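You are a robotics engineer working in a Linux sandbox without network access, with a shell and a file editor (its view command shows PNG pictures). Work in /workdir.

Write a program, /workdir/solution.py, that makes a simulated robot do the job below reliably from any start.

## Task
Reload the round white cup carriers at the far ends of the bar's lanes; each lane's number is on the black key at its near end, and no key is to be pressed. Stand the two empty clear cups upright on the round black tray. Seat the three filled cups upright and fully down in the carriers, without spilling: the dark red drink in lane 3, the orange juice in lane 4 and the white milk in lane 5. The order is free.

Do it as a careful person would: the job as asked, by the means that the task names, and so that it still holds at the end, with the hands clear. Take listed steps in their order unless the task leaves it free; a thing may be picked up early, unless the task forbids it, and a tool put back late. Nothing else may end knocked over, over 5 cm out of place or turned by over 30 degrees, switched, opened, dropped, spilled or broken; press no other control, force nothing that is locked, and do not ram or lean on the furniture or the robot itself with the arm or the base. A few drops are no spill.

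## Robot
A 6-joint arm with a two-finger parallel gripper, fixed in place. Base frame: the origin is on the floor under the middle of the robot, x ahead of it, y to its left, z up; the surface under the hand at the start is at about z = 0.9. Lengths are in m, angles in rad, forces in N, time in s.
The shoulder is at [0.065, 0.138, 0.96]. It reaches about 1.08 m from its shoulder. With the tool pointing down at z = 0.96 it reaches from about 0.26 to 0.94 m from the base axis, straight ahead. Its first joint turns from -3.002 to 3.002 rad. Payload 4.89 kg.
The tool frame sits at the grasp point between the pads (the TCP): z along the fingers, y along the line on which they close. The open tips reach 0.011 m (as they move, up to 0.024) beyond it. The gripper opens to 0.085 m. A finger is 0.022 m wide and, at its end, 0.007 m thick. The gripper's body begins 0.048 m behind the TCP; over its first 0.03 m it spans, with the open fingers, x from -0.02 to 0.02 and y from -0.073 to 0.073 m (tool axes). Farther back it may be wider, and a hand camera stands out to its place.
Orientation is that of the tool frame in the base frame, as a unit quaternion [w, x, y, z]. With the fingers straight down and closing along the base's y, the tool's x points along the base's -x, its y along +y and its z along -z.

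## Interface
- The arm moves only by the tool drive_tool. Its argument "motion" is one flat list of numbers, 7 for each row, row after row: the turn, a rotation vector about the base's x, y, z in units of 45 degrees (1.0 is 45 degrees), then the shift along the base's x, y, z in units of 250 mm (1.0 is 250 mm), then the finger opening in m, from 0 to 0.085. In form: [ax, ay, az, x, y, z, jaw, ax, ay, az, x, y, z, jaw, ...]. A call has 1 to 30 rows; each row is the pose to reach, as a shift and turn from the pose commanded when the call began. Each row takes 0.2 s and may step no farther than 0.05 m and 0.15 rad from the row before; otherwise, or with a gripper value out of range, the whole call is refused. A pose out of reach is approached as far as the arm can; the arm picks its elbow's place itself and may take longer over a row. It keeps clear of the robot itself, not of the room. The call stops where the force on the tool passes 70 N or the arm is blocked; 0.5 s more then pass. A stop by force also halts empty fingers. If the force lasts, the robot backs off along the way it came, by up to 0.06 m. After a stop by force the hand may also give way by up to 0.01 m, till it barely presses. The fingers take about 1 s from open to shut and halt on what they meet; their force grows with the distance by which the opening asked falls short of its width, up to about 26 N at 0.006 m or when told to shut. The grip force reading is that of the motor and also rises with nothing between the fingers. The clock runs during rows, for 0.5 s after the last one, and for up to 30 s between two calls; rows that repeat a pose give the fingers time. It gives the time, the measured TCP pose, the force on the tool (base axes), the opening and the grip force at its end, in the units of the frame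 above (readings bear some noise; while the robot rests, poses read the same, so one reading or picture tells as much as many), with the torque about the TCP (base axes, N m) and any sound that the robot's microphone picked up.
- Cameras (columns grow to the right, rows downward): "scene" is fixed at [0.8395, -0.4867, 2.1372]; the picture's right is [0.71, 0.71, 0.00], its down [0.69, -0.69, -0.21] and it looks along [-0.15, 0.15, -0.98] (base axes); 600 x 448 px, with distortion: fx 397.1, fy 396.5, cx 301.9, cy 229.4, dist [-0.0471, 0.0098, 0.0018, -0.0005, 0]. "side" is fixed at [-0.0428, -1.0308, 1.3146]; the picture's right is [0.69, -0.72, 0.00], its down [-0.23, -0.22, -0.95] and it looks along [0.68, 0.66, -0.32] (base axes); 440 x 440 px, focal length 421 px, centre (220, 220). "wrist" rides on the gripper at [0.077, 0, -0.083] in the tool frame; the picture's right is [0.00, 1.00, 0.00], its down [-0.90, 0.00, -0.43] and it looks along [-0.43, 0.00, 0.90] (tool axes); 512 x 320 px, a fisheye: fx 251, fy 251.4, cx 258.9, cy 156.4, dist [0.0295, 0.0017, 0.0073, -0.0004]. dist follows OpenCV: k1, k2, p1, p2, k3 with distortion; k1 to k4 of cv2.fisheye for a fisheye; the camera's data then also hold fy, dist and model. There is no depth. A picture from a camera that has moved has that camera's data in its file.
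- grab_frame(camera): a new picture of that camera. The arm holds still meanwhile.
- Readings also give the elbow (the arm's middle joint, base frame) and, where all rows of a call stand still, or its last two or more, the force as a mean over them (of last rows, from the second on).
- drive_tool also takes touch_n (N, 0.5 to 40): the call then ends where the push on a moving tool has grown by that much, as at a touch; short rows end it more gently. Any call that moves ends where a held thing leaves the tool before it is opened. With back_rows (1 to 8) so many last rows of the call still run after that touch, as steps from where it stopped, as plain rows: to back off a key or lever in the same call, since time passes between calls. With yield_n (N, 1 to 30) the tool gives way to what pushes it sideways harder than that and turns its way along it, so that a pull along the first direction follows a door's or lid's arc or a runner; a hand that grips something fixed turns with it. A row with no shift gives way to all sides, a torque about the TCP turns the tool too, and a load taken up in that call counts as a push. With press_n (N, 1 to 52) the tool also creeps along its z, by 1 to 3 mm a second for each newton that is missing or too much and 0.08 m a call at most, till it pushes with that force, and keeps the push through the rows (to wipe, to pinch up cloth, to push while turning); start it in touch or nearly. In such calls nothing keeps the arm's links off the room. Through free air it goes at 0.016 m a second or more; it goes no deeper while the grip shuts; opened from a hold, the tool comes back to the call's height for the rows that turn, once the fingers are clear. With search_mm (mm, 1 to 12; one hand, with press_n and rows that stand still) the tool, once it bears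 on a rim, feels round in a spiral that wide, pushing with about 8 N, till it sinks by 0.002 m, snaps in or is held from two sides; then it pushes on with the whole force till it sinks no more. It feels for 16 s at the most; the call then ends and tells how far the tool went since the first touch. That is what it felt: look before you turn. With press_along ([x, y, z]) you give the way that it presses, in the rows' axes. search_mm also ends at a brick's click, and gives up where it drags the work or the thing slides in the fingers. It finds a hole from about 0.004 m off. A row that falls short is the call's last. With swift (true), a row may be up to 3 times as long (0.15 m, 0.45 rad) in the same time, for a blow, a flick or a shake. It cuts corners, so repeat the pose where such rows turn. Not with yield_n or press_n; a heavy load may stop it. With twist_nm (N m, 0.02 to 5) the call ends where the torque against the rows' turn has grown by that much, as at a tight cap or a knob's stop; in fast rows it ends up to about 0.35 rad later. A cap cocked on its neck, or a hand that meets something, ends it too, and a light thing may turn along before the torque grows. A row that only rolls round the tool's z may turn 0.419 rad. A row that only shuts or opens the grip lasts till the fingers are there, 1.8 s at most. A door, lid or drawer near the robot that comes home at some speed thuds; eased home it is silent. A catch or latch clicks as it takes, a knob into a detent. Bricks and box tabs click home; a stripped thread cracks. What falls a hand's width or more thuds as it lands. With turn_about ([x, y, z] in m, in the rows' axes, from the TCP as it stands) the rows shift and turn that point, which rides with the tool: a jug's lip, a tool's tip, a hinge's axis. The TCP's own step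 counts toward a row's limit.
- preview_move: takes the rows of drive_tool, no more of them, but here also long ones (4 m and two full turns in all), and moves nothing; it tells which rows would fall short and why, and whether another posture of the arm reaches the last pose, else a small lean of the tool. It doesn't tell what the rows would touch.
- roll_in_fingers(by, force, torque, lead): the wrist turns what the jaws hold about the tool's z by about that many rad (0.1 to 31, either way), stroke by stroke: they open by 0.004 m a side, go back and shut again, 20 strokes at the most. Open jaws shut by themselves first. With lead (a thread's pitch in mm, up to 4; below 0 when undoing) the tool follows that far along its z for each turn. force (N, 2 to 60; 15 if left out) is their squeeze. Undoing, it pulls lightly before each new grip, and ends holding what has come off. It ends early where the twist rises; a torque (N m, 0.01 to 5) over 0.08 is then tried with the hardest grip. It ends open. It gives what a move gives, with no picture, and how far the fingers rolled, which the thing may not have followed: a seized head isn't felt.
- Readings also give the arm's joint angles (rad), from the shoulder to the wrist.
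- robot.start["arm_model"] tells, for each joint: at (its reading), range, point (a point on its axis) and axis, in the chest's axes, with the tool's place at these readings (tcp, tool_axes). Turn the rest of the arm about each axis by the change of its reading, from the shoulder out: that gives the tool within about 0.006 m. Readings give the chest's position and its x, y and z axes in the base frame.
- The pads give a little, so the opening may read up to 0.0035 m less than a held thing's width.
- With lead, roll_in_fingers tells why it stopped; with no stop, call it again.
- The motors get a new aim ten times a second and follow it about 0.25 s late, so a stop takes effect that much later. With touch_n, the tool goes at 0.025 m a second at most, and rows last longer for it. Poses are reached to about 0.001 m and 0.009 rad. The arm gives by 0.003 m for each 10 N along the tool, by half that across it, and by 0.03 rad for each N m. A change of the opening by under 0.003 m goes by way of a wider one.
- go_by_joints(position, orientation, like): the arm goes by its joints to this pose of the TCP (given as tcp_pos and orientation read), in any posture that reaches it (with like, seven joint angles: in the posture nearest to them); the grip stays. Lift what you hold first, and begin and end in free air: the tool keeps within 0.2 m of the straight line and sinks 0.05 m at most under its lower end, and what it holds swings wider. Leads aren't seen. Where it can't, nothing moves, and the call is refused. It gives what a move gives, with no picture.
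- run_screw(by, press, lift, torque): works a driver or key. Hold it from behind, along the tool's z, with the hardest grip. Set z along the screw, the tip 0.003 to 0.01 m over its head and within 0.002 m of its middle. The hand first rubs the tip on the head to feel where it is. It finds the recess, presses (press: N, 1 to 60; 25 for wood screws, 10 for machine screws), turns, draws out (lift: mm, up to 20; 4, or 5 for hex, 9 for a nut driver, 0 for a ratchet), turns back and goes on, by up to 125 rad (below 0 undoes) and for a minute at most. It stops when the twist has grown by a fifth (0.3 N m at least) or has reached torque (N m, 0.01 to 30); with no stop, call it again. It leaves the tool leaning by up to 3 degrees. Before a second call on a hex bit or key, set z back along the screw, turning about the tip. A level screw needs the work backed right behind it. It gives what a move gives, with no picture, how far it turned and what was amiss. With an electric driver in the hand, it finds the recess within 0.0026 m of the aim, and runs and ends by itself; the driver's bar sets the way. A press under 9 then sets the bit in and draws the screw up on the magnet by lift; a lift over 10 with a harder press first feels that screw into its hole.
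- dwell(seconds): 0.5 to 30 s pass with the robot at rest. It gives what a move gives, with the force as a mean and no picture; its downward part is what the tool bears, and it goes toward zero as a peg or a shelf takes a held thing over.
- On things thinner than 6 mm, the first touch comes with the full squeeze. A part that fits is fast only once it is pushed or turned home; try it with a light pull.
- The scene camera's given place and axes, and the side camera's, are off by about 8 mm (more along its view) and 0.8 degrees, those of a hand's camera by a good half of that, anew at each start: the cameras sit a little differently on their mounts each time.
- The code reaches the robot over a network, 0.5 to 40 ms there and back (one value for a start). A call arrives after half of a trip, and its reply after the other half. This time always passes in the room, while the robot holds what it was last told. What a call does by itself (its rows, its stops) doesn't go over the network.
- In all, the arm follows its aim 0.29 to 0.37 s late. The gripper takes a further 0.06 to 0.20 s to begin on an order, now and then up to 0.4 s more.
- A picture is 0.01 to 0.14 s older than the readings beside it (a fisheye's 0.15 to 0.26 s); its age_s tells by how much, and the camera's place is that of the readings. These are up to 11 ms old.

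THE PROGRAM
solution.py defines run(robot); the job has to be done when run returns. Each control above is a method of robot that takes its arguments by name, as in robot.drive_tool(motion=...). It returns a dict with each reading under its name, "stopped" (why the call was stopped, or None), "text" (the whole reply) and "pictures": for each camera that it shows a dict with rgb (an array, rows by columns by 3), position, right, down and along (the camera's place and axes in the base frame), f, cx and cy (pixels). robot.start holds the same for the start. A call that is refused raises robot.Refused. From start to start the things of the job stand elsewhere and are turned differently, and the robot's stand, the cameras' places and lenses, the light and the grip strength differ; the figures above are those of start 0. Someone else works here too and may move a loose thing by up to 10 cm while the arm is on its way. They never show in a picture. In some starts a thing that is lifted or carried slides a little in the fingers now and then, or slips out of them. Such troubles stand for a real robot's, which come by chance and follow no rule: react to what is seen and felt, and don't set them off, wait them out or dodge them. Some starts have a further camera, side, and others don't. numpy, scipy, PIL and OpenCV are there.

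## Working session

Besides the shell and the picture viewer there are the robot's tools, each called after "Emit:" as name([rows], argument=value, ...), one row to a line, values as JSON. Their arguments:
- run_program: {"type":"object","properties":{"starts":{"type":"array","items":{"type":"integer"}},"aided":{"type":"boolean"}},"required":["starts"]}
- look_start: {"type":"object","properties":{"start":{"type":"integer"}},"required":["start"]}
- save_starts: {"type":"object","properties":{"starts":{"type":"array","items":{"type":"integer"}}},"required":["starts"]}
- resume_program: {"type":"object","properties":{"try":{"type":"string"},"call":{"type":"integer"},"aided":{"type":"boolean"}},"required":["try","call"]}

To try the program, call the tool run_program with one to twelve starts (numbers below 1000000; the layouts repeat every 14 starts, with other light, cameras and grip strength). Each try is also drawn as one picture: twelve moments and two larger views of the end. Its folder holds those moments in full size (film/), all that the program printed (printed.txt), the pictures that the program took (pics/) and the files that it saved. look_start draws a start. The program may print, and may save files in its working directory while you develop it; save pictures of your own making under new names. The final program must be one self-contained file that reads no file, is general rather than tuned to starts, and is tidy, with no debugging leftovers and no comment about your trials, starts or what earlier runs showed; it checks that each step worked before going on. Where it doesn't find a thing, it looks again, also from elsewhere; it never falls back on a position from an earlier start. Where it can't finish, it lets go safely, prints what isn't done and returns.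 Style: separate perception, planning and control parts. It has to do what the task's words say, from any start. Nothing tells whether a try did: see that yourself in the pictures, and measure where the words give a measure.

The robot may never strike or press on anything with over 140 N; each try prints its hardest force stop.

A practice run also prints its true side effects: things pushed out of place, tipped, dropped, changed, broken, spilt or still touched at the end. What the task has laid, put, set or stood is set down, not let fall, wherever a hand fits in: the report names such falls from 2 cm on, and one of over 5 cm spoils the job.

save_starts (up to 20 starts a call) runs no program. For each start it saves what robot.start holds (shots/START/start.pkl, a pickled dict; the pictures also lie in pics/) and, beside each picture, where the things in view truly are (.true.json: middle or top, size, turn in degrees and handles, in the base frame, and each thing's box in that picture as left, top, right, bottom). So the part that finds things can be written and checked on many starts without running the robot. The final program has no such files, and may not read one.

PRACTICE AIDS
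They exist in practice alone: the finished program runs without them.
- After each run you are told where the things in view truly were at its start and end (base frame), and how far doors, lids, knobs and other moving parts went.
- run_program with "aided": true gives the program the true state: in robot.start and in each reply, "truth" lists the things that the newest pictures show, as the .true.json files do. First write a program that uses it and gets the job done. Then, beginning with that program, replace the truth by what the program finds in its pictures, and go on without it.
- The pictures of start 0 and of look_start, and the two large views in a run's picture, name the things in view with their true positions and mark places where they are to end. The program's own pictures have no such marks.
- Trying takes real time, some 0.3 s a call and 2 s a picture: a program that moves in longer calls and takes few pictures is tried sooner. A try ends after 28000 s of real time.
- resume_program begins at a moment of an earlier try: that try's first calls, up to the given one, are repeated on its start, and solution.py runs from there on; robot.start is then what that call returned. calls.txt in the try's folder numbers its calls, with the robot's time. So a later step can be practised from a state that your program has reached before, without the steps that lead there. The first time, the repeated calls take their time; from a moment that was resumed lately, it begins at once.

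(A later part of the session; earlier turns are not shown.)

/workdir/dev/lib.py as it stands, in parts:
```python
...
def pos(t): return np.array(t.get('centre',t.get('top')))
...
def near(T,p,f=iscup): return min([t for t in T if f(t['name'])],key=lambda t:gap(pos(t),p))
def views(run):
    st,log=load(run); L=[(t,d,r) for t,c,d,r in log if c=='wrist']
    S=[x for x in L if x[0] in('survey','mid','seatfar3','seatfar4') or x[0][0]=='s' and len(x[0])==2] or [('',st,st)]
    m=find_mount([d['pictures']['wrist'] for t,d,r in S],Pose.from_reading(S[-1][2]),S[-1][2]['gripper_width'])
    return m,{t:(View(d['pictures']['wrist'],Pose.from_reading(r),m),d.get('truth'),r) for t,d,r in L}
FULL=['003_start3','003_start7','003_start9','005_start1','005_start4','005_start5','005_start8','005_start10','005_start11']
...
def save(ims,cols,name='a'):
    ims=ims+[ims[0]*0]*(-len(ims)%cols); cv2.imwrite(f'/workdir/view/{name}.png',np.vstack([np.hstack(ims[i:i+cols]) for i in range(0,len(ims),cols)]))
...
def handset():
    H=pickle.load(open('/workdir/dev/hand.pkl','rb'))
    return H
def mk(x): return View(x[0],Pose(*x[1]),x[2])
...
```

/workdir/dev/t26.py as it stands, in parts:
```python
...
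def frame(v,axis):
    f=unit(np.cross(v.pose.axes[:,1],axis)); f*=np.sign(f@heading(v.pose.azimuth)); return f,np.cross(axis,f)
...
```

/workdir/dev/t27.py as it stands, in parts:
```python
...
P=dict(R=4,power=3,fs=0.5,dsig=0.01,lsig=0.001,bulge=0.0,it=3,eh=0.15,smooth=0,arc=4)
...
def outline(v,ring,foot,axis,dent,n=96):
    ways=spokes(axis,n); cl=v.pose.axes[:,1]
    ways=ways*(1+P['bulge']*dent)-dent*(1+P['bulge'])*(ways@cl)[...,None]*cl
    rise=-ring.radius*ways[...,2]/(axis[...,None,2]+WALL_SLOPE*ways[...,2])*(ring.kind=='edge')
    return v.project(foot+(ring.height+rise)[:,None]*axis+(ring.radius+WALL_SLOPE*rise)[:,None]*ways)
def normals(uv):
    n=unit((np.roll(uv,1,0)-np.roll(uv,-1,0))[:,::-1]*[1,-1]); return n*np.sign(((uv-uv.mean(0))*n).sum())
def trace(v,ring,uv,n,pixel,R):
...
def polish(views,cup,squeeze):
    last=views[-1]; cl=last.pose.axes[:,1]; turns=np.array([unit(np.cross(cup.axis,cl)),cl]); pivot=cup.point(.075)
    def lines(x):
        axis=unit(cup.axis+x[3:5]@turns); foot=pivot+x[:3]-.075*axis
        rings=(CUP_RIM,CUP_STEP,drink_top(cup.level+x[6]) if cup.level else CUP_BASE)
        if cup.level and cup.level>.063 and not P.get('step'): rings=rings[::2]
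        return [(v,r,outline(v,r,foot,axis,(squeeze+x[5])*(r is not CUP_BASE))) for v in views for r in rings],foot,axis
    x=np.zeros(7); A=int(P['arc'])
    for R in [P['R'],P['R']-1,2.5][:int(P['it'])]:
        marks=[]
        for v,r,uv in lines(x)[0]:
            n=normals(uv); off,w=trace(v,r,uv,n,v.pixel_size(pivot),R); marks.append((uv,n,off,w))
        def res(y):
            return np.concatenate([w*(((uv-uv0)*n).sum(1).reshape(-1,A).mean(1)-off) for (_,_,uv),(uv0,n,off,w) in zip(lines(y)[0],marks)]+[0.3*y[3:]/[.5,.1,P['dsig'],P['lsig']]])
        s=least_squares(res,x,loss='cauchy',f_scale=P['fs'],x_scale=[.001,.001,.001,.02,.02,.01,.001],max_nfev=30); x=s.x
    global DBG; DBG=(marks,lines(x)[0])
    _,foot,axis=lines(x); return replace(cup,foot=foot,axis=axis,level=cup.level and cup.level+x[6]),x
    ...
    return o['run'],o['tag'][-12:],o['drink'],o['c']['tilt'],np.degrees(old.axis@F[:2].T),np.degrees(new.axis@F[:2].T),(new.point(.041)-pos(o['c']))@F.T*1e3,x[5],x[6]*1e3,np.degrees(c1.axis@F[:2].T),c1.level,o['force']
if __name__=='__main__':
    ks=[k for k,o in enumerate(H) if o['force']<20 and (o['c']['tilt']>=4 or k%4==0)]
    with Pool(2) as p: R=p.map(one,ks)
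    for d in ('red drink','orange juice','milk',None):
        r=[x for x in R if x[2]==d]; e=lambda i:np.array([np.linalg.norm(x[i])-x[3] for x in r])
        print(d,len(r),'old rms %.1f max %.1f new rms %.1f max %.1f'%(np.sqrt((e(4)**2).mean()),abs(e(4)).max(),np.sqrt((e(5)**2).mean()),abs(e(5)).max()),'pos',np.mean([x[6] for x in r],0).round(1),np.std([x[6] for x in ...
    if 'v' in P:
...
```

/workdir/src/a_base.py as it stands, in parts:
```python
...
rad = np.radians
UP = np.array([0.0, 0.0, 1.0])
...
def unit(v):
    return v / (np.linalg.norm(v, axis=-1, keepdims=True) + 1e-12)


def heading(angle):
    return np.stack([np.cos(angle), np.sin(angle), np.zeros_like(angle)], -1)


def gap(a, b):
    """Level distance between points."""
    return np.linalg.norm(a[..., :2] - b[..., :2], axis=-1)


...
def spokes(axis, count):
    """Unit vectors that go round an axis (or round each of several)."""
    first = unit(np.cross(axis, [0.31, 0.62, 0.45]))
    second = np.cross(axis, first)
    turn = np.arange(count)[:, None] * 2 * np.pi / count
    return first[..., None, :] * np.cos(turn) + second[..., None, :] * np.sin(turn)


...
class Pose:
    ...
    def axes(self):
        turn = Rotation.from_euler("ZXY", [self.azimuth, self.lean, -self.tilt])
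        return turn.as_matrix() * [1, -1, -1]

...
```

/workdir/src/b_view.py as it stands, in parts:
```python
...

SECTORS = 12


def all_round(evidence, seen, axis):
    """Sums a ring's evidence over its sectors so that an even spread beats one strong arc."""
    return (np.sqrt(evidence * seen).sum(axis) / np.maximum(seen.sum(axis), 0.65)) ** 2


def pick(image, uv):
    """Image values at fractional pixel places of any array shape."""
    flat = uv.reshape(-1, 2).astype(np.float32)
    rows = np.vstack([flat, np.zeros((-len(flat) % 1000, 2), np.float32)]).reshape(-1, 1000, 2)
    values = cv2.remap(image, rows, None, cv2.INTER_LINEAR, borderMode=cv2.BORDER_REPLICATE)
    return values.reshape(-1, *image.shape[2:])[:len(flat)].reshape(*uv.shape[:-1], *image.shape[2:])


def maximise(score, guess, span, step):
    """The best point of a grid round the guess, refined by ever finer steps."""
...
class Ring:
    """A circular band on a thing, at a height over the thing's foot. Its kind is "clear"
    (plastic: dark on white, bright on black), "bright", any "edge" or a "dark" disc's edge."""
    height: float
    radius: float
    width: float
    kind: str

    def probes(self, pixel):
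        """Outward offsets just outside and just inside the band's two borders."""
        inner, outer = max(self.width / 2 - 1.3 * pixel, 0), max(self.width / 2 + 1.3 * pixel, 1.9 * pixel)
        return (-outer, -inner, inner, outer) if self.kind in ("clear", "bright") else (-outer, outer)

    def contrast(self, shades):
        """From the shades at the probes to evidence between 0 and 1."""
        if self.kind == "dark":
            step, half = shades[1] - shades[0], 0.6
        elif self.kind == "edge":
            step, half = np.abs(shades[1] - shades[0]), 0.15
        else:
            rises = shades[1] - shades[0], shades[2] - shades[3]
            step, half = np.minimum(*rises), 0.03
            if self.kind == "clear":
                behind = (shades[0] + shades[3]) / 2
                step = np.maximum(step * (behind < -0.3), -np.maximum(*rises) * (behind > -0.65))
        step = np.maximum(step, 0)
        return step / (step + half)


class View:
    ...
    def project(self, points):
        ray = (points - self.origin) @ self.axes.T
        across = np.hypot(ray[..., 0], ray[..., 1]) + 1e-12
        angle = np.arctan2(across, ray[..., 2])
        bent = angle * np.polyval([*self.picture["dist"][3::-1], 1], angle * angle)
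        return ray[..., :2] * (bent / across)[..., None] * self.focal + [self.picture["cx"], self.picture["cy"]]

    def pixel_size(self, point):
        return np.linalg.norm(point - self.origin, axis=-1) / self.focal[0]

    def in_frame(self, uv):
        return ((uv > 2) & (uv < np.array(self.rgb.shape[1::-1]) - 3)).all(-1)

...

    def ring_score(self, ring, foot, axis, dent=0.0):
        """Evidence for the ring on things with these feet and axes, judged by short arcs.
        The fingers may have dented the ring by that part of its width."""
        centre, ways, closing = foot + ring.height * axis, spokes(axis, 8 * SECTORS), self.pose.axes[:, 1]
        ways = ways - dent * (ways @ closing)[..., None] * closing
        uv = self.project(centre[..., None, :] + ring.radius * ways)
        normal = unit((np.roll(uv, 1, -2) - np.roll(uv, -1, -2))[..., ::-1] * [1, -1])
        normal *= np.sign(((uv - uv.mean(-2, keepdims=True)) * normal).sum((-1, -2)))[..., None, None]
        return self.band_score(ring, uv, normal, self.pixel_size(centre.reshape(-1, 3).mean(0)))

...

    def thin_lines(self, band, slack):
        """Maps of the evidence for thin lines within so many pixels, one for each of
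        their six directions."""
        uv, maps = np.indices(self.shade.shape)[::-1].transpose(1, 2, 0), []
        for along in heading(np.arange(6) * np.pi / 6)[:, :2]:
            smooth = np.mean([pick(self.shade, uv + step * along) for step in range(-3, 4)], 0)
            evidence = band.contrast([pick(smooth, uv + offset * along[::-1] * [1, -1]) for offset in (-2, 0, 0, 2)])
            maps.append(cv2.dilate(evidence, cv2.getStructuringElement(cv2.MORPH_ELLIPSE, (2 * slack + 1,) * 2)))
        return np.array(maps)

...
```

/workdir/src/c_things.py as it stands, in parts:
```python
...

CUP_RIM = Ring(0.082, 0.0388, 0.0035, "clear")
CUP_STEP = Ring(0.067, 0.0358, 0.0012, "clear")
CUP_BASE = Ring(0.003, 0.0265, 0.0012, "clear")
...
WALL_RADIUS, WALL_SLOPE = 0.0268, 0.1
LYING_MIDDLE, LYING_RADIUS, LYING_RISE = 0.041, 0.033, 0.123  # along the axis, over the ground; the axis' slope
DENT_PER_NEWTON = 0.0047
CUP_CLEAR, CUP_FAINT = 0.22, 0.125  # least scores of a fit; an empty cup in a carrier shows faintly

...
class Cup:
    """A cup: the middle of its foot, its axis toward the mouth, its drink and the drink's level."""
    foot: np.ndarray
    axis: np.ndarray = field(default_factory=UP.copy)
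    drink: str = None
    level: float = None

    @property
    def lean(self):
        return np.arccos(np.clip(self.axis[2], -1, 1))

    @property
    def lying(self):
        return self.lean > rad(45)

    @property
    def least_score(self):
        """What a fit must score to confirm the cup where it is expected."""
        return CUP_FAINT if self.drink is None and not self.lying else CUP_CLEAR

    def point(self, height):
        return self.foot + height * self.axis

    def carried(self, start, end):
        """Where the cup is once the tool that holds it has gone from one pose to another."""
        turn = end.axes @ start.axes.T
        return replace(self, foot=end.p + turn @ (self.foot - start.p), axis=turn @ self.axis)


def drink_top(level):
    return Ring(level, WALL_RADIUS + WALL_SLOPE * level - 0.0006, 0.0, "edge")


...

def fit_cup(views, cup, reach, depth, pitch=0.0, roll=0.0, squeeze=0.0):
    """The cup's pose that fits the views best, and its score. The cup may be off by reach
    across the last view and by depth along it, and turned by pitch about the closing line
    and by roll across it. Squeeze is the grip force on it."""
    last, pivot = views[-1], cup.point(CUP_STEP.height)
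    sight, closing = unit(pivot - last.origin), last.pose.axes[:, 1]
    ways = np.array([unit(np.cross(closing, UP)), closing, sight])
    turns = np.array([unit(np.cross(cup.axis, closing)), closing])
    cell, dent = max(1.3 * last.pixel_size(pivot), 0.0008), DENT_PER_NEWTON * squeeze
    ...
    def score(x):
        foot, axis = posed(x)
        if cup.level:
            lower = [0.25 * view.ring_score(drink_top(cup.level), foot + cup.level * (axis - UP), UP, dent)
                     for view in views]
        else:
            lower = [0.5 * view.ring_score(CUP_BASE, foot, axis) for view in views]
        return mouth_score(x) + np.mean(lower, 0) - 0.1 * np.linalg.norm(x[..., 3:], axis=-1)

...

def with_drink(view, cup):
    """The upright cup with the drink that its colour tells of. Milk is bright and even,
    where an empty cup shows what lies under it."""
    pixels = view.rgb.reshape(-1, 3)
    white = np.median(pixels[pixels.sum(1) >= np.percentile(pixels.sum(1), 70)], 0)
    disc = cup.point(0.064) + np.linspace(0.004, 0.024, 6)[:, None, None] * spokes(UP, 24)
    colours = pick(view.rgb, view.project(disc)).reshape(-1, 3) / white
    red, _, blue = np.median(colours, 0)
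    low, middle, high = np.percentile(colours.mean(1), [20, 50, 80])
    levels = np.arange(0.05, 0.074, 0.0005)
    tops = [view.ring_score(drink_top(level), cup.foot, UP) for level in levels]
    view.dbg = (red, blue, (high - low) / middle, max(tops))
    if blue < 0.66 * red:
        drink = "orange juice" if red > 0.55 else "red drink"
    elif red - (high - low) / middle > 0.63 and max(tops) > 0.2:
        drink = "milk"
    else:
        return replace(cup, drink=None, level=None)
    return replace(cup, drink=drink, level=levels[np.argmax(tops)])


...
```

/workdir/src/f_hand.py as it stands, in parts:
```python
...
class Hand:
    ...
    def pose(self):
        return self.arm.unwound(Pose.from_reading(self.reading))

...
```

View /workdir/view/a.png

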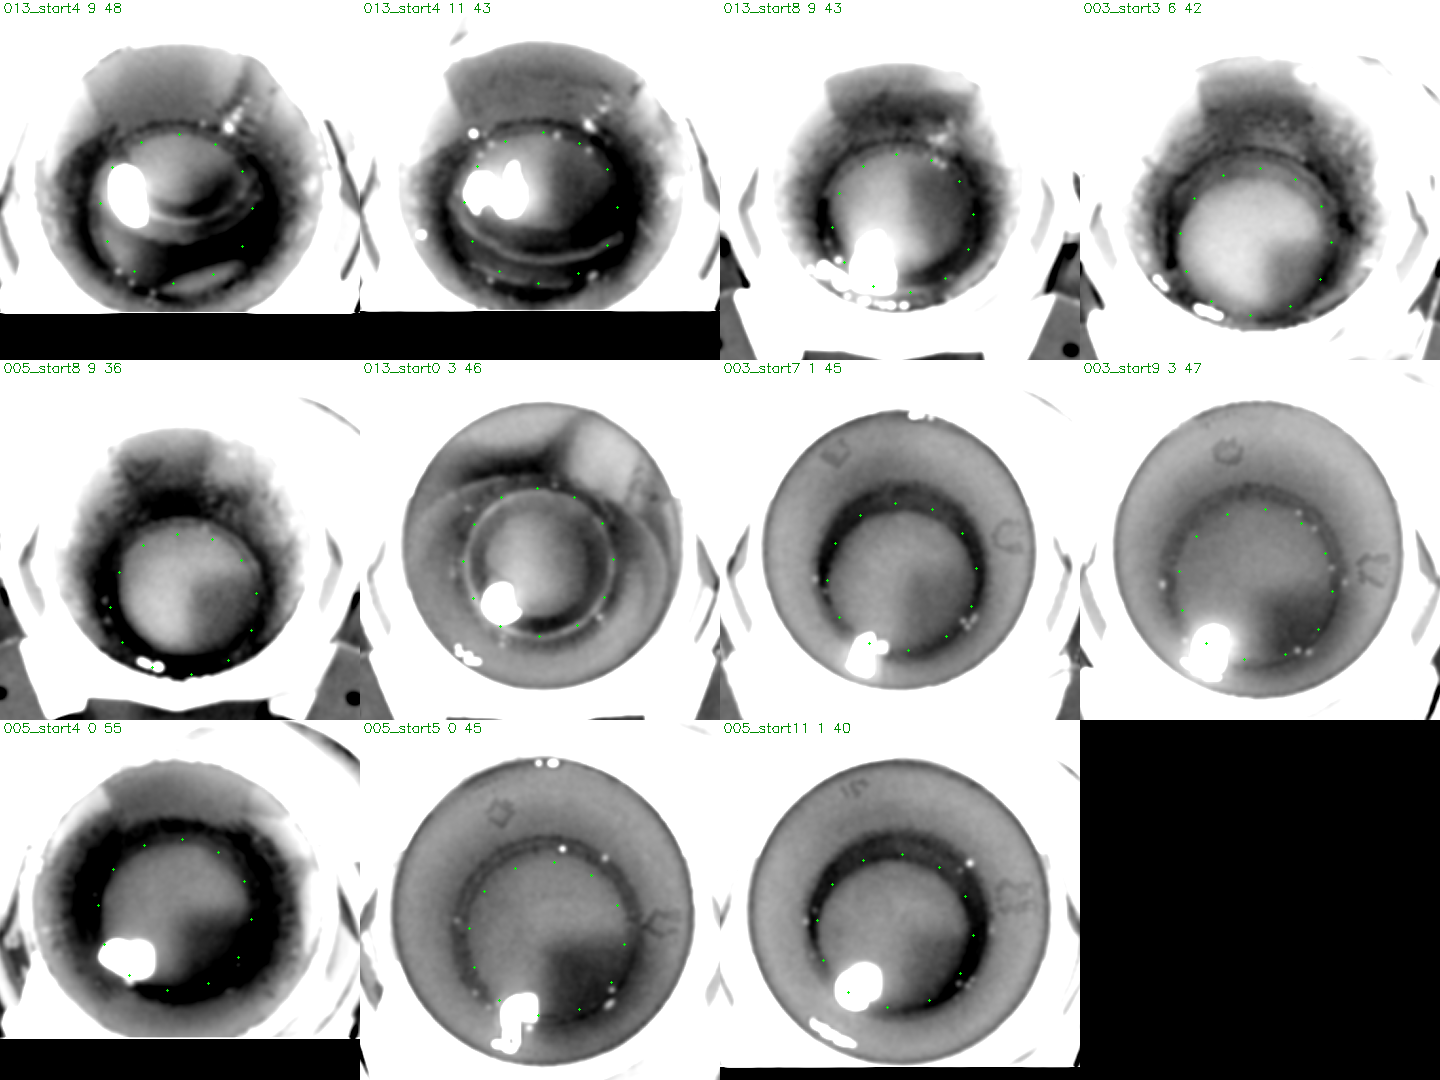

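```bash
cd /workdir/dev; python3 - <<'E'
s=open('t27.py').read()
s=s.replace("        if cup.level and cup.level>.063 and not P.get('step'): rings=rings[::2]\n","")
s=s.replace("(squeeze+x[5])*(r is not CUP_BASE))","(squeeze+x[5]+x[7]*(r.kind=='edge'))*(r is not CUP_BASE))").replace("x=np.zeros(7)","x=np.zeros(8)").replace("P['lsig']]])","P['lsig'],P.get('d2',.001)]])").replace(".01,.001],max",".01,.001,.01],max")
s=s.replace("        def res(y):","""        if cup.level:
            for i in range(0,len(marks),3):
                uv,n,off,w=marks[i+1]; g=((uv-marks[i+2][0])*n).sum(1).reshape(-1,A).mean(1)+off-marks[i+2][2]
                w*=(g>P.get('g',4.5))*P.get('ws',1); marks[i+2][3][:]*=P.get('wl',1)
        def res(y):""")
open('t27.py','w').write(s)
E
sed -i "s/ks=\[k for k,o in enumerate(H) if o\['force'\]<20 and (o\['c'\]\['tilt'\]>=4 or k%4==0)\]/ks=[k for k,o in enumerate(H) if o['force']<20 and o['drink'] and 'h7' not in o['tag'] and 'h68' not in o['tag'] and (o['c']['tilt']>=3 or k%3==0)]/; s/('red drink','orange juice','milk',None)/('red drink','orange juice','milk')/" t27.py
python3 t27.py v=1 dsig=0.01 lsig=0.0005 d2=0.02 | grep -v '^014'; for a in "g=6" "g=4.5 wl=0.5" "g=4.5 wl=0.25" "g=4.5 wl=0.5 d2=0.001" "g=4.5 wl=0.5 fs=0.25"; do echo $a;  python3 t27.py dsig=0.01 lsig=0.0005 d2=0.02 $a; done
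```

```text
red drink 22 old rms 4.4 max 9.2 new rms 2.1 max 4.7 pos [ 0.3 -0.1 -0.4] [1.1 0.4 1. ] pre [-0.2  0.6] [1.1 0.9]
orange juice 21 old rms 2.1 max 4.6 new rms 1.1 max 2.2 pos [ 0.2  0.  -0.1] [0.4 0.5 0.8] pre [-0.6  0.2] [0.4 0.4]
milk 17 old rms 1.8 max 3.8 new rms 1.3 max 2.2 pos [ 0.1 -0.1 -0.5] [0.6 0.5 0.8] pre [-0.7  0.3] [0.2 0.3]
013_start0 /cup_in_hand mil 6 [3.7 1.9] [3.7 1.5] [ 0.2 -0.3 -0.8] -0.014 0.1 [-0.5  0.5] 0.0585 6.5
013_start4 /cup_in_hand red 9 [-1.3 -0.1] [5.9 1. ] [ 0.4 -0.4  0.6] 0.001 -0.2 [0.7 1.3] 0.0681 7.0
013_start4 /cup_in_hand red 10 [1.2 1.6] [11.5  1. ] [-1.3 -0.7  0.9] 0.002 0.3 [0.7 1.3] 0.0681 6.6
013_start4 /cup_in_hand red 11 [-1.8 -0.4] [10.4 -0.4] [-0.1 -0.   0.2] 0.001 0.3 [0.7 1.3] 0.0681 7.0
013_start8 /cup_in_hand red 9 [-0.2  1. ] [4.6 0.6] [ 2.2  0.2 -1. ] -0.015 0.6 [-0.8  0.2] 0.068 9.6
013_start8 /cup_in_hand red 9 [-0.3  0.5] [5.2 0.2] [ 1.6  0.8 -1.1] -0.010 0.5 [-0.8  0.2] 0.068 9.5
013_start8 /cup_in_hand red 9 [ 4.2 -0.6] [ 4.3 -0.1] [ 1.8 -0.2 -0.6] -0.012 -0.6 [-0.8  0.2] 0.068 9.3
012_start0 /cup_in_hand ora 6 [4.7 0.2] [ 5.1 -0.7] [ 0.   0.1 -0.4] -0.008 -0.5 [-1.  -0.3] 0.0579 10.5
003_start3 over_f3 red 6 [3.4 0.8] [-2.   1.6] [ 3.4 -0.4 -3.5] -0.054 1.2 [-0.1  1.2] 0.0681 18.7
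003_start3 down_f3 red 6 [2.4 2.1] [ 4.4 -0.4] [-0.1  0.1 -0.9] -0.016 -1.5 [-0.1  1.2] 0.0681 19.4
003_start3 over_f4 ora 6 [ 1.8 -1.2] [4.3 1.8] [0.1 0.8 0.9] -0.007 -0.2 [-0.8 -0.1] 0.0581 11.5
005_start4 over_f5 mil 8 [ 6.  -1.9] [ 5.7 -0.9] [0.1 0.3 0.9] -0.007 0.8 [-0.9  0.3] 0.0577 8.2
005_start4 down_f5 mil 9 [10.2 -1. ] [ 8.2 -0.5] [ 0.1  0.2 -0.3] -0.023 0.3 [-0.9  0.3] 0.0577 7.7
005_start8 over_f3 red 9 [4.6 0.9] [ 9.1 -0.6] [-0.2  0.2 -0.7] 0.002 -1.3 [ 1.8 -1.9] 0.067 10.6
005_start8 down_f3 red 10 [ 9.4 -1.6] [ 9.1 -1.3] [ 0.4 -0.1 -0.9] 0.001 -0.7 [ 1.8 -1.9] 0.067 10.2
005_start8 over_f5 mil 7 [ 2.4 -2.1] [ 5.4 -0.4] [-0.1 -0.2 -1.3] -0.006 -4.0 [-0.8  0.2] 0.0581 7.0
005_start8 down_f5 mil 6 [3.2 1.1] [5.6 0.4] [-0.4 -0.3 -1.5] -0.010 -0.5 [-0.8  0.2] 0.0581 6.0
g=6
red drink 22 old rms 4.7 max 9.2 new rms 2.0 max 4.9 pos [-0.5  0.   0.2] [1.1 0.6 1. ] pre [ 1.8 -1.2] [1.2 1.8]
orange juice 21 old rms 2.1 max 4.6 new rms 1.1 max 2.2 pos [ 0.2  0.  -0.1] [0.4 0.5 0.8] pre [-0.6  0.2] [0.4 0.4]
milk 17 old rms 1.8 max 3.8 new rms 1.3 max 2.2 pos [ 0.1 -0.1 -0.5] [0.6 0.5 0.8] pre [-0.7  0.3] [0.2 0.3]
g=4.5 wl=0.5
red drink 22 old rms 4.4 max 9.2 new rms 2.2 max 4.7 pos [ 0.3 -0.1 -0.4] [1.1 0.4 1. ] pre [-0.5  0.4] [1.1 1. ]
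orange juice 21 old rms 2.2 max 4.6 new rms 1.1 max 2.2 pos [ 0.2  0.  -0.1] [0.4 0.5 0.8] pre [-0.6  0.1] [0.4 0.4]
milk 17 old rms 1.8 max 3.8 new rms 1.4 max 3.0 pos [ 0.2 -0.1 -0.4] [0.6 0.4 0.9] pre [-0.7  0.2] [0.3 0.2]
g=4.5 wl=0.25
red drink 22 old rms 4.6 max 8.6 new rms 2.4 max 6.2 pos [ 0.4 -0.1 -0.4] [1.  0.4 0.9] pre [-0.5  0.8] [1.3 1.1]
orange juice 21 old rms 2.1 max 4.6 new rms 1.1 max 2.2 pos [ 0.2  0.1 -0.1] [0.4 0.5 0.9] pre [-0.6  0.2] [0.4 0.5]
milk 17 old rms 1.8 max 3.8 new rms 1.5 max 3.2 pos [ 0.2 -0.1 -0.4] [0.6 0.4 0.9] pre [-0.7  0.2] [0.3 0.2]
g=4.5 wl=0.5 d2=0.001
red drink 22 old rms 4.5 max 9.2 new rms 2.4 max 4.6 pos [ 0.6 -0.1 -0.7] [1.3 0.4 1.4] pre [-0.7  0.6] [1.1 0.8]
orange juice 21 old rms 2.2 max 4.6 new rms 1.1 max 2.1 pos [ 0.2  0.  -0.2] [0.4 0.5 0.8] pre [-0.6  0.2] [0.4 0.4]
milk 17 old rms 1.8 max 3.8 new rms 1.5 max 3.3 pos [ 0.2 -0.1 -0.5] [0.6 0.4 0.9] pre [-0.6  0.2] [0.3 0.3]
g=4.5 wl=0.5 fs=0.25
red drink 22 old rms 4.7 max 9.2 new rms 2.4 max 4.7 pos [ 0.5 -0.1 -0.6] [1.2 0.4 1.2] pre [-0.9  0.7] [1.3 1.2]
orange juice 21 old rms 2.1 max 4.6 new rms 1.2 max 2.2 pos [ 0.2  0.  -0.1] [0.4 0.5 0.8] pre [-0.7  0.1] [0.4 0.4]
milk 17 old rms 1.8 max 3.8 new rms 1.4 max 2.5 pos [ 0.1 -0.1 -0.4] [0.5 0.4 0.8] pre [-0.7  0.2] [0.4 0.3]
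```

```bash
cd /workdir/dev; cat > t32.py <<'E'
import t27
from t27 import *
sets=[]
for run in FULL:
    m,V=views(run)
    for l in '345':
        names=[p+'_f'+l for p in('hover','close','in')]
        if all(n in V for n in names):
            vs=[V[n][0] for n in names]; c=near(V[names[-1]][1],vs[-1].pose.p)
            if c['tilt'] or gap(pos(c),vs[-1].pose.p)>.02: continue
            sets.append((l,vs,pos(c)-.041*UP))
def rings(g,l): return [Ring(g[0],g[1],.0035,'clear'),Ring(g[2],g[3],.0012,'clear'),Ring(g[4+2*(int(l)-3)],g[5+2*(int(l)-3)],0,'edge')]
g=np.array([.082,.0393,.067,.0358,.068,.033,.058,.032,.058,.032]); X=np.zeros((len(sets),3,2))
for it in range(3):
    M=[]
    for (l,vs,foot),x in zip(sets,X):
        for v,xx in zip(vs,x):
            if it==0: xx[:]=(fit_cup([v],Cup(foot,drink='x',level=g[4+2*(int(l)-3)]),.003,.0001)[0].foot-foot)[:2]
            for j,r in enumerate(rings(g,l)):
                uv=outline(v,r,foot+[*xx,0],UP,0); n=normals(uv); off,w=trace(v,r,uv,n,v.pixel_size(foot+.075*UP),2.5); M.append((uv,n,off,w*(not(l=='3' and j==1))))
    def res(p):
        out=[]; k=0
        for (l,vs,foot),x in zip(sets,p[10:].reshape(-1,3,2)):
            for v,xx in zip(vs,x):
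                for r in rings(p[:10],l):
                    uv0,n,off,w=M[k]; k+=1; out.append(w*(((outline(v,r,foot+[*xx,0],UP,0)-uv0)*n).sum(1).reshape(-1,4).mean(1)-off))
        return np.concatenate(out+[p[10:]/.003])
    from scipy.sparse import lil_matrix
    N=len(sets)*3; S=lil_matrix((N*72+2*N,10+2*N)); S[:N*72,:10]=1
    for i in range(N): S[i*72:(i+1)*72,10+2*i:12+2*i]=1; S[N*72+2*i,10+2*i]=1; S[N*72+2*i+1,11+2*i]=1
    s=least_squares(res,np.r_[g,X.ravel()],loss='soft_l1',f_scale=.3,x_scale=.001,jac_sparsity=S,max_nfev=12); g=s.x[:10]; X=s.x[10:].reshape(-1,3,2)
    print(len(sets),(g*1e3).round(2),np.sqrt(np.mean(s.fun**2)))
E
time python3 t32.py
```

```text
27 [83.96 38.38 68.18 35.48 68.7  32.85 56.63 32.51 57.68 32.33] 0.44573553307755487
27 [84.41 38.19 68.31 35.44 68.98 32.8  56.41 32.6  57.57 32.37] 0.45753261445828947
27 [84.51 38.15 68.34 35.43 69.08 32.77 56.41 32.6  57.58 32.37] 0.46186926168711334
real	0m19.261s
user	0m17.958s
sys	0m1.357s
```

```bash
cd /workdir; python3 - <<'E'
import re
s=open('src/b_view.py').read()
s=s.replace('''    (plastic: dark on white, bright on black), "bright", any "edge" or a "dark" disc's edge."""
    height: float
    radius: float
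    width: float
    kind: str
''','''    (plastic: dark on white, bright on black), "bright", any "edge" or a "dark" disc's edge.
    One with a slope is a drink's top, which stays level in a wall of that slope."""
    height: float
    radius: float
    width: float
    kind: str
    slope: float = 0.0

    def points(self, foot, axis, ways):
        """The ring's points in these directions from the axes of things with these feet."""
        foot, axis = foot[..., None, :], axis[..., None, :]
        rise = -self.radius * ways[..., 2:] / (axis + self.slope * ways)[..., 2:] if self.slope else 0
        return foot + (self.height + rise) * axis + (self.radius + self.slope * rise) * ways
''')
old=s[s.index('    def ring_score('):s.index('    def thin_lines(')]
new='''    def ring_line(self, ring, foot, axis, dent=0.0):
        """The ring's line in the picture for things with these feet and axes, and its outward
        normals. The fingers may have dented the ring by that part of its width."""
        ways, closing = spokes(axis, 2 * SECTORS * ARC), self.pose.axes[:, 1]
        uv = self.project(ring.points(foot, axis, ways - dent * (ways @ closing)[..., None] * closing))
        normal = unit((np.roll(uv, 1, -2) - np.roll(uv, -1, -2))[..., ::-1] * [1, -1])
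        return uv, normal * np.sign(((uv - uv.mean(-2, keepdims=True)) * normal).sum((-1, -2)))[..., None, None]

    def arc_evidence(self, ring, uv, normal, pixel):
        """Evidence for a band like the ring's along each short arc of picture lines, and
        which arcs are in the frame."""
        seen = by_arcs(self.in_frame(uv)) == 1
        shades = [by_arcs(pick(self.shade, uv + offset / pixel * normal)) for offset in ring.probes(pixel)]
        return ring.contrast(shades) * seen, seen

    def band_score(self, ring, uv, normal, pixel):
        evidence, seen = (np.reshape(part, (*uv.shape[:-2], SECTORS, 2)).sum(-1) / (2 * SECTORS)
                          for part in self.arc_evidence(ring, uv, normal, pixel))
        return all_round(evidence, seen, -1)

    def ring_score(self, ring, foot, axis, dent=0.0):
        """Evidence for the ring on things with these feet and axes."""
        pixel = self.pixel_size((foot + ring.height * axis).reshape(-1, 3).mean(0))
        return self.band_score(ring, *self.ring_line(ring, foot, axis, dent), pixel)

    def trace(self, ring, uv, normal, pixel, reach):
        """For each arc of a line, how many pixels outward the ring's band truly lies, within
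        that reach, and the evidence for it."""
        offsets = np.arange(-reach, reach + 0.1, 0.25)[:, None]
        evidence, _ = self.arc_evidence(ring, uv + offsets[..., None] * normal, normal, pixel)
        strength = evidence / (1 - evidence)
        peak = (strength - 0.6 * strength.max(0)).clip(0) * (np.abs(offsets - offsets[strength.argmax(0), 0]) < 2.5)
        return (peak * offsets).sum(0) / (peak.sum(0) + 1e-9), evidence.max(0) * (evidence.min(0) < evidence.max(0))

'''
s=s.replace(old,new)
s=s.replace('''SECTORS = 12

''','''SECTORS, ARC = 12, 4  # a ring is judged in sectors of two arcs, each of so many points


def by_arcs(values):
    return values.reshape(*values.shape[:-1], -1, ARC).mean(-1)

''')
s=s.replace("evidence.max(0) * (evidence.min(0) < evidence.max(0))","evidence.max(0)")
open('src/b_view.py','w').write(s)

s=open('src/c_things.py').read()
s=s.replace('CUP_RIM = Ring(0.082, 0.0388,','CUP_RIM = Ring(0.082, 0.0392,')
s=s.replace('DENT_PER_NEWTON = 0.0047\n','CUP_WIDTH = 0.0738  # the opening at which the pads begin to dent a cup\n')
s=s.replace('- 0.0006, 0.0, "edge")','- 0.0006, 0.0, "edge", WALL_SLOPE)')
s=s.replace('''    def point(self, height):''','''    @property
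    def rings(self):
        return CUP_RIM, CUP_STEP, drink_top(self.level) if self.level else CUP_BASE

    def moved(self, shift, lean):
        """The cup with its mouth shifted and its axis swung by these vectors (or by each of several)."""
        axis = unit(self.axis + lean)
        return replace(self, foot=self.point(0.075) + shift - 0.075 * axis, axis=axis)

    def point(self, height):''')
old=s[s.index('def fit_cup('):s.index('def with_drink(')]
new='''def cup_score(views, cup, dent=0.0):
    weights = (0.5, 0.5, 0.25 if cup.level else 0.5)
    return sum(weight * view.ring_score(ring, cup.foot, cup.axis, dent * (ring is not CUP_BASE))
               for view in views for weight, ring in zip(weights, cup.rings)) / len(views)


def fit_cup(views, cup, reach, depth, dent=0.0):
    """The cup shifted to where it fits the views best, and its score. It may be off by reach
    across the last view and by depth along it."""
    last, mouth = views[-1], cup.point(CUP_STEP.height)
    closing = last.pose.axes[:, 1]
    ways = np.array([unit(np.cross(closing, UP)), closing, unit(mouth - last.origin)])
    cell = max(1.3 * last.pixel_size(mouth), 0.0008)

    def score(x):
        shifted = replace(cup, foot=cup.foot + x @ ways)
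        if cup.level:
            fit = cup_score(views, shifted, dent)
        else:
            fit = np.mean([view.ring_score(ring, shifted.foot, cup.axis, dent) for view in views for ring in cup.rings[:2]], 0)
        return fit - 0.03 * np.linalg.norm(x / [reach, reach, depth], axis=-1)

    x, _ = maximise(score, np.zeros(3), [reach, reach, depth], [cell, cell, 0.002])
    cup = replace(cup, foot=cup.foot + x @ ways)
    return cup, cup_score(views, cup, dent)


def polish(views, cup, dent):
    """The cup's pose that lays its rings on the lines traced near them in the views, to a
    fraction of a pixel, and the support for it."""
    turns = spokes(cup.axis, 4)[:2]
    spreads = np.array([0.1, 0.1, 0.1, 0.5, 0.5, 0.001, 0.01, 0.02])  # shift, lean, level, dents of wall and drink

    def posed(x):
        return replace(cup.moved(x[:3], x[3:5] @ turns), level=cup.level and cup.level + x[5])

    def lines(x):
        now, wall = posed(x), dent + x[6]
        return [(view, ring, *view.ring_line(ring, now.foot, now.axis, part)) for view in views
                for ring, part in zip(now.rings, (wall, wall, wall + x[7] if cup.level else 0))]

    x = np.zeros(8)
    for reach in (4, 3, 2.5):
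        start = lines(x)
        traces = [view.trace(ring, uv, normal, view.pixel_size(cup.point(0.075)), reach) for view, ring, uv, normal in start]
        offsets, weights = np.reshape(traces, (len(views), 3, 2, -1)).transpose(2, 0, 1, 3)
        uv, normal = np.reshape([line[2:] for line in start], (len(views), 3, 2, -1, 2)).transpose(2, 0, 1, 3, 4)
        if cup.level:  # the step can't be told from a drink's edge close by
            weights[:, 1] *= by_arcs(((uv[:, 1] - uv[:, 2]) * normal[:, 1]).sum(-1)) + offsets[:, 1] - offsets[:, 2] > 4.5

        def misses(x):
            return by_arcs(((np.reshape([line[2] for line in lines(x)], uv.shape) - uv) * normal).sum(-1)) - offsets

        x = least_squares(lambda x: np.r_[(weights * misses(x)).ravel(), 0.3 * x / spreads], x, loss="cauchy", f_scale=0.5,
                          x_scale=spreads.clip(0, 0.02), max_nfev=20).x
    return replace(posed(x), level=cup.level), np.mean(weights * np.exp(-misses(x) ** 2))


def fit_leaning(views, cup, pitches, rolls=(0,), dent=0.0):
    """The pose and score of a cup whose mouth is known to within a few millimetres and that
    may be turned by about one of these pitches (about the closing line) and rolls."""
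    closing = views[-1].pose.axes[:, 1]
    leans = [np.tan(pitch) * unit(np.cross(cup.axis, closing)) + np.tan(roll) * closing for pitch in pitches for roll in rolls]
    fits = [polish(views, fit_cup(views, cup.moved(0, lean), 0.003, 0.002, dent)[0], dent) for lean in leans]
    cup, _ = max(fits, key=lambda fit: fit[1])
    return cup, cup_score(views, cup, dent)


'''
s=s.replace(old,new)
s=s.replace("    view.dbg = (red, blue, (high - low) / middle, max(tops))\n","")
s=s.replace("(high - low) / middle > 0.63","(high - low) / max(middle, 0.01) > 0.63")
open('src/c_things.py','w').write(s)
E
cd dev; cat > t33.py <<'E'
from lib import *
import sys,time
from multiprocessing import Pool
H=handset()
def one(k):
    o=H[k]; v=mk(o['view']); v0=mk(o['pre']); t0=time.time()
    c0=Cup(pos(o['c0'])-.041*UP)
    c0=with_drink(v0,fit_cup([v0],c0,.004,.003)[0]); c0=fit_cup([v0],c0,.003,.002)[0]
    g=c0.carried(v0.pose,v.pose); g=replace(g,foot=g.foot+(pos(o['c'])-g.point(.041))*.7); dent=max(CUP_WIDTH-o['width'],0)/.078
    old,s0=fit_cup([v],g,.008,.008,dent); new,s=fit_leaning([v],old,rad([-8,0,8,16]),dent=dent)
    F=np.array([heading(v.pose.azimuth),heading(v.pose.azimuth+np.pi/2),UP])
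    return o['run'],o['tag'][-12:],o['drink'],o['c']['tilt'],np.degrees(new.axis@F[:2].T),(new.point(.041)-pos(o['c']))@F.T*1e3,s0,s,time.time()-t0,c0.level
if __name__=='__main__':
    ks=[k for k,o in enumerate(H) if o['force']<20 and 'h7' not in o['tag'] and 'h68' not in o['tag'] and (o['c']['tilt']>=3 or k%3==0)]
    with Pool(2) as p: R=p.map(one,ks)
    for d in ('red drink','orange juice','milk',None):
        r=[x for x in R if x[2]==d]; e=np.array([np.linalg.norm(x[4])-x[3] for x in r])
        print(d,len(r),'rms %.1f max %.1f'%(np.sqrt((e**2).mean()),abs(e).max()),'pos',np.mean([x[5] for x in r],0).round(1),np.std([x[5] for x in r],0).round(1),'s',np.percentile([x[7] for x in r],[0,10,50]).round(2),'t %.1f'%np.mean([x[8] for x in r]))
    for x in R:
        if abs(np.linalg.norm(x[4])-x[3])>2.5 or np.abs(x[5]).max()>2.5: print(x[0],x[1],x[2],x[3],x[4].round(1),x[5].round(1),'%.2f %.2f'%x[6:8],x[9])
E
time python3 t33.py
```

```text
red drink 22 rms 2.3 max 5.0 pos [ 0.4 -0.1 -0.3] [1.2 0.4 1.1] s [0.25 0.46 0.53] t 1.3
orange juice 21 rms 1.0 max 2.5 pos [0.1 0.1 0.1] [0.4 0.6 0.8] s [0.35 0.49 0.6 ] t 1.3
milk 17 rms 1.2 max 2.2 pos [ 0.  -0.1 -0.4] [0.6 0.5 0.7] s [0.37 0.42 0.54] t 1.3
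None 30 rms 0.8 max 2.1 pos [ 0.1 -0.2 -0.1] [0.7 0.7 0.8] s [0.3  0.39 0.61] t 1.2
013_start4 /cup_in_hand red drink 9 [5.1 1.1] [ 0.7 -0.5  0.7] 0.56 0.46 0.06850000000000002
013_start8 /cup_in_hand red drink 9 [4.  0.1] [ 2.5  0.5 -1.1] 0.63 0.51 0.06700000000000002
013_start8 /cup_in_hand red drink 9 [4.8 0.1] [ 1.7  0.9 -1. ] 0.57 0.53 0.06700000000000002
013_start8 /cup_in_hand red drink 9 [ 4.3 -0. ] [ 1.8 -0.2 -0.4] 0.55 0.54 0.06700000000000002
003_start3 over_f3 red drink 6 [-1.7  1.3] [ 3.3 -0.2 -3.3] 0.46 0.25 0.06750000000000002
005_start10 down_f4 orange juice 0 [-2.3 -1. ] [ 0.5  0.8 -0.4] 0.51 0.49 0.05800000000000001
real	0m59.453s
user	1m52.319s
sys	0m2.040s
```

```bash
cd /workdir/dev; cat > t34.py <<'E'
from lib import *
H=handset(); ims=[]
def strip(v,ring,cup,dent,R=12):
    f=heading(v.pose.azimuth); g=np.cross(cup.axis,f); g=unit(g); f=np.cross(g,cup.axis); a=np.linspace(-np.pi,np.pi,480,endpoint=False)
    ways=np.cos(a)[:,None]*f+np.sin(a)[:,None]*g*(1-dent); uv=v.project(ring.points(cup.foot,cup.axis,ways))
    n=unit((np.roll(uv,1,0)-np.roll(uv,-1,0))[:,::-1]*[1,-1]); n*=np.sign(((uv-uv.mean(0))*n).sum())
    q=uv+np.linspace(R,-R,5*2*R+1)[:,None,None]*n
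    im=(pick(v.rgb,q)*v.in_frame(q)[...,None])[:,:,::-1]; im=(im*1.5-40).clip(0,255).astype(np.uint8).copy(); im[5*R,::6]=(0,255,0); return im
for o in [o for o in H if o['drink']=='red drink' and o['run'] in('013_start8','003_start3') and o['c']['tilt']>=6][::1][:4:1]:
    if len(ims)==6: ims+=[]
    v=mk(o['view']); f=heading(v.pose.azimuth); p=rad(o['c']['tilt']); ax=np.cos(p)*UP+np.sin(p)*f; dent=max(CUP_WIDTH-o['width'],0)/.078
    cup=Cup(pos(o['c'])-.041*ax,ax,'red',.068); a=fit_cup([v],cup,.003,.002,dent)[0]; b,s=polish([v],a,dent)
    print(o['run'],(a.foot-cup.foot)*1e3,np.degrees(b.lean),s,fit_leaning([v],a,[-p],dent=dent)[0].lean*57.3)
    for c in (a,b):
        row=[strip(v,r,c,dent) for r in c.rings]; cv2.putText(row[0],f"{o['run']} {np.degrees(c.lean):.1f}",(3,12),0,.45,(0,200,0),1); ims+=row
save(ims,3)
E
python3 t34.py
```

```text
013_start8 [0.1   0.63  0.994] 3.695045565244028 0.45722965749837713 4.100217169683963
013_start8 [-0.396  0.807  0.254] 4.685095645319181 0.48321510993112987 4.81334483649634
013_start8 [ 0.185 -0.28   0.992] 4.173077794133579 0.4798430930757988 4.1067851472946355
003_start3 [-0.829 -0.124  0.975] 1.9533380104661184 0.45512522325184374 2.404301056151808
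```

View /workdir/view/a.png

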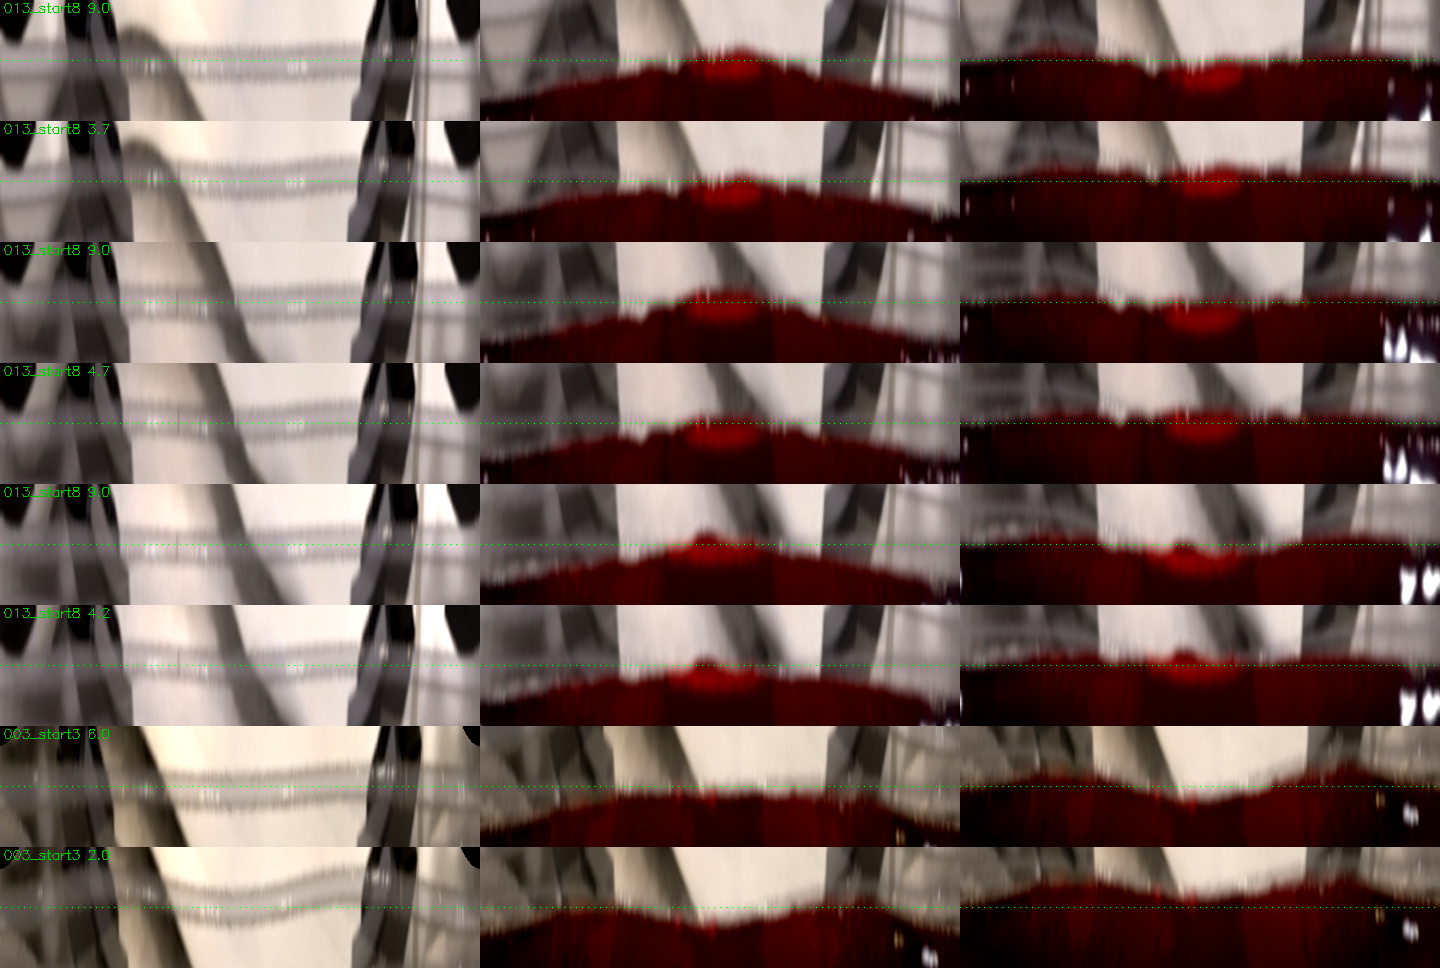

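```bash
cd /workdir/dev; for sp in "0.004, 0.005, 0.05" "0.004, 0.01, 0.05" "0.002, 0.003, 0.05"; do sed -i -E "s/spreads = np.array\(\[0.1, 0.1, 0.1, 0.5, 0.5, [^]]*\]\)/spreads = np.array([0.1, 0.1, 0.1, 0.5, 0.5, $sp])/" ../src/c_things.py; echo $sp; python3 t33.py; done
```

```text
0.004, 0.005, 0.05
red drink 22 rms 2.5 max 6.4 pos [ 0.2 -0.1 -0.1] [1.4 0.5 1.2] s [0.21 0.45 0.53] t 1.3
orange juice 21 rms 1.0 max 2.3 pos [0.1 0.1 0.2] [0.4 0.6 0.8] s [0.35 0.48 0.6 ] t 1.3
milk 17 rms 1.3 max 2.2 pos [ 0.  -0.1 -0.3] [0.6 0.5 0.7] s [0.37 0.45 0.55] t 1.3
None 30 rms 0.8 max 2.1 pos [ 0.1 -0.2 -0.1] [0.6 0.7 0.8] s [0.29 0.41 0.64] t 1.3
013_start4 /cup_in_hand red drink 9 [5.3 1.2] [ 0.7 -0.5  0.8] 0.56 0.48 0.06850000000000002
013_start8 /cup_in_hand red drink 9 [4.3 0. ] [ 2.3  0.5 -0.9] 0.63 0.55 0.06700000000000002
013_start8 /cup_in_hand red drink 9 [4.9 0.2] [ 1.7  0.9 -1. ] 0.57 0.54 0.06700000000000002
013_start8 /cup_in_hand red drink 9 [ 4.6 -0.1] [ 1.7 -0.2 -0. ] 0.55 0.55 0.06700000000000002
003_start3 down_f3 red drink 6 [-2.8  0.9] [ 3.8 -0.7 -3.8] 0.49 0.21 0.06750000000000002
005_start10 down_f3 red drink 0 [ 6.4 -0.3] [-3.5  0.1  2.4] 0.61 0.33 0.06750000000000002
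0.004, 0.01, 0.05
red drink 22 rms 2.4 max 5.3 pos [ 0.4 -0.1 -0.3] [1.2 0.5 1.2] s [0.21 0.46 0.52] t 1.3
orange juice 21 rms 1.0 max 2.2 pos [0.1 0.1 0.2] [0.4 0.6 0.8] s [0.35 0.48 0.59] t 1.3
milk 17 rms 1.2 max 2.3 pos [-0.  -0.1 -0.4] [0.6 0.5 0.8] s [0.37 0.44 0.54] t 1.3
None 30 rms 0.8 max 2.1 pos [ 0.1 -0.2 -0.1] [0.7 0.7 0.8] s [0.3  0.39 0.61] t 1.3
013_start4 /cup_in_hand red drink 9 [4.7 1. ] [ 0.9 -0.4  0.6] 0.56 0.46 0.06850000000000002
013_start8 /cup_in_hand red drink 9 [3.7 0.1] [ 2.6  0.5 -1.3] 0.63 0.50 0.06700000000000002
013_start8 /cup_in_hand red drink 9 [4.7 0.2] [ 1.8  0.8 -1.2] 0.57 0.52 0.06700000000000002
013_start8 /cup_in_hand red drink 9 [ 4.9 -0.1] [ 1.5 -0.2 -0.1] 0.55 0.55 0.06700000000000002
003_start3 over_f3 red drink 6 [ 2.5 -0.2] [ 1.   0.6 -1.5] 0.46 0.33 0.06750000000000002
003_start3 down_f3 red drink 6 [-2.8  0.8] [ 3.7 -0.6 -3.8] 0.49 0.21 0.06750000000000002
0.002, 0.003, 0.05
red drink 22 rms 1.9 max 4.7 pos [ 0.1 -0.1  0. ] [0.9 0.5 0.8] s [0.41 0.47 0.53] t 1.2
orange juice 21 rms 1.0 max 2.5 pos [0.1 0.1 0.2] [0.4 0.6 0.8] s [0.35 0.49 0.6 ] t 1.2
milk 17 rms 1.2 max 2.2 pos [ 0.  -0.1 -0.3] [0.6 0.5 0.7] s [0.39 0.45 0.56] t 1.2
None 30 rms 0.8 max 2.1 pos [ 0.1 -0.2 -0.1] [0.6 0.7 0.8] s [0.29 0.44 0.65] t 1.2
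013_start4 /cup_in_hand red drink 9 [5.1 1.2] [ 0.8 -0.5  0.8] 0.56 0.48 0.06850000000000002
013_start8 /cup_in_hand red drink 9 [4.3 0.2] [ 2.3  0.5 -0.9] 0.63 0.56 0.06700000000000002
013_start8 /cup_in_hand red drink 9 [4.8 0.3] [ 1.7  0.8 -1. ] 0.57 0.53 0.06700000000000002
013_start8 /cup_in_hand red drink 9 [ 5.5 -0.2] [ 1.2 -0.1  0.2] 0.55 0.56 0.06700000000000002
005_start10 down_f4 orange juice 0 [-2.1 -1.4] [ 0.4  1.  -0.6] 0.51 0.49 0.05800000000000001
```

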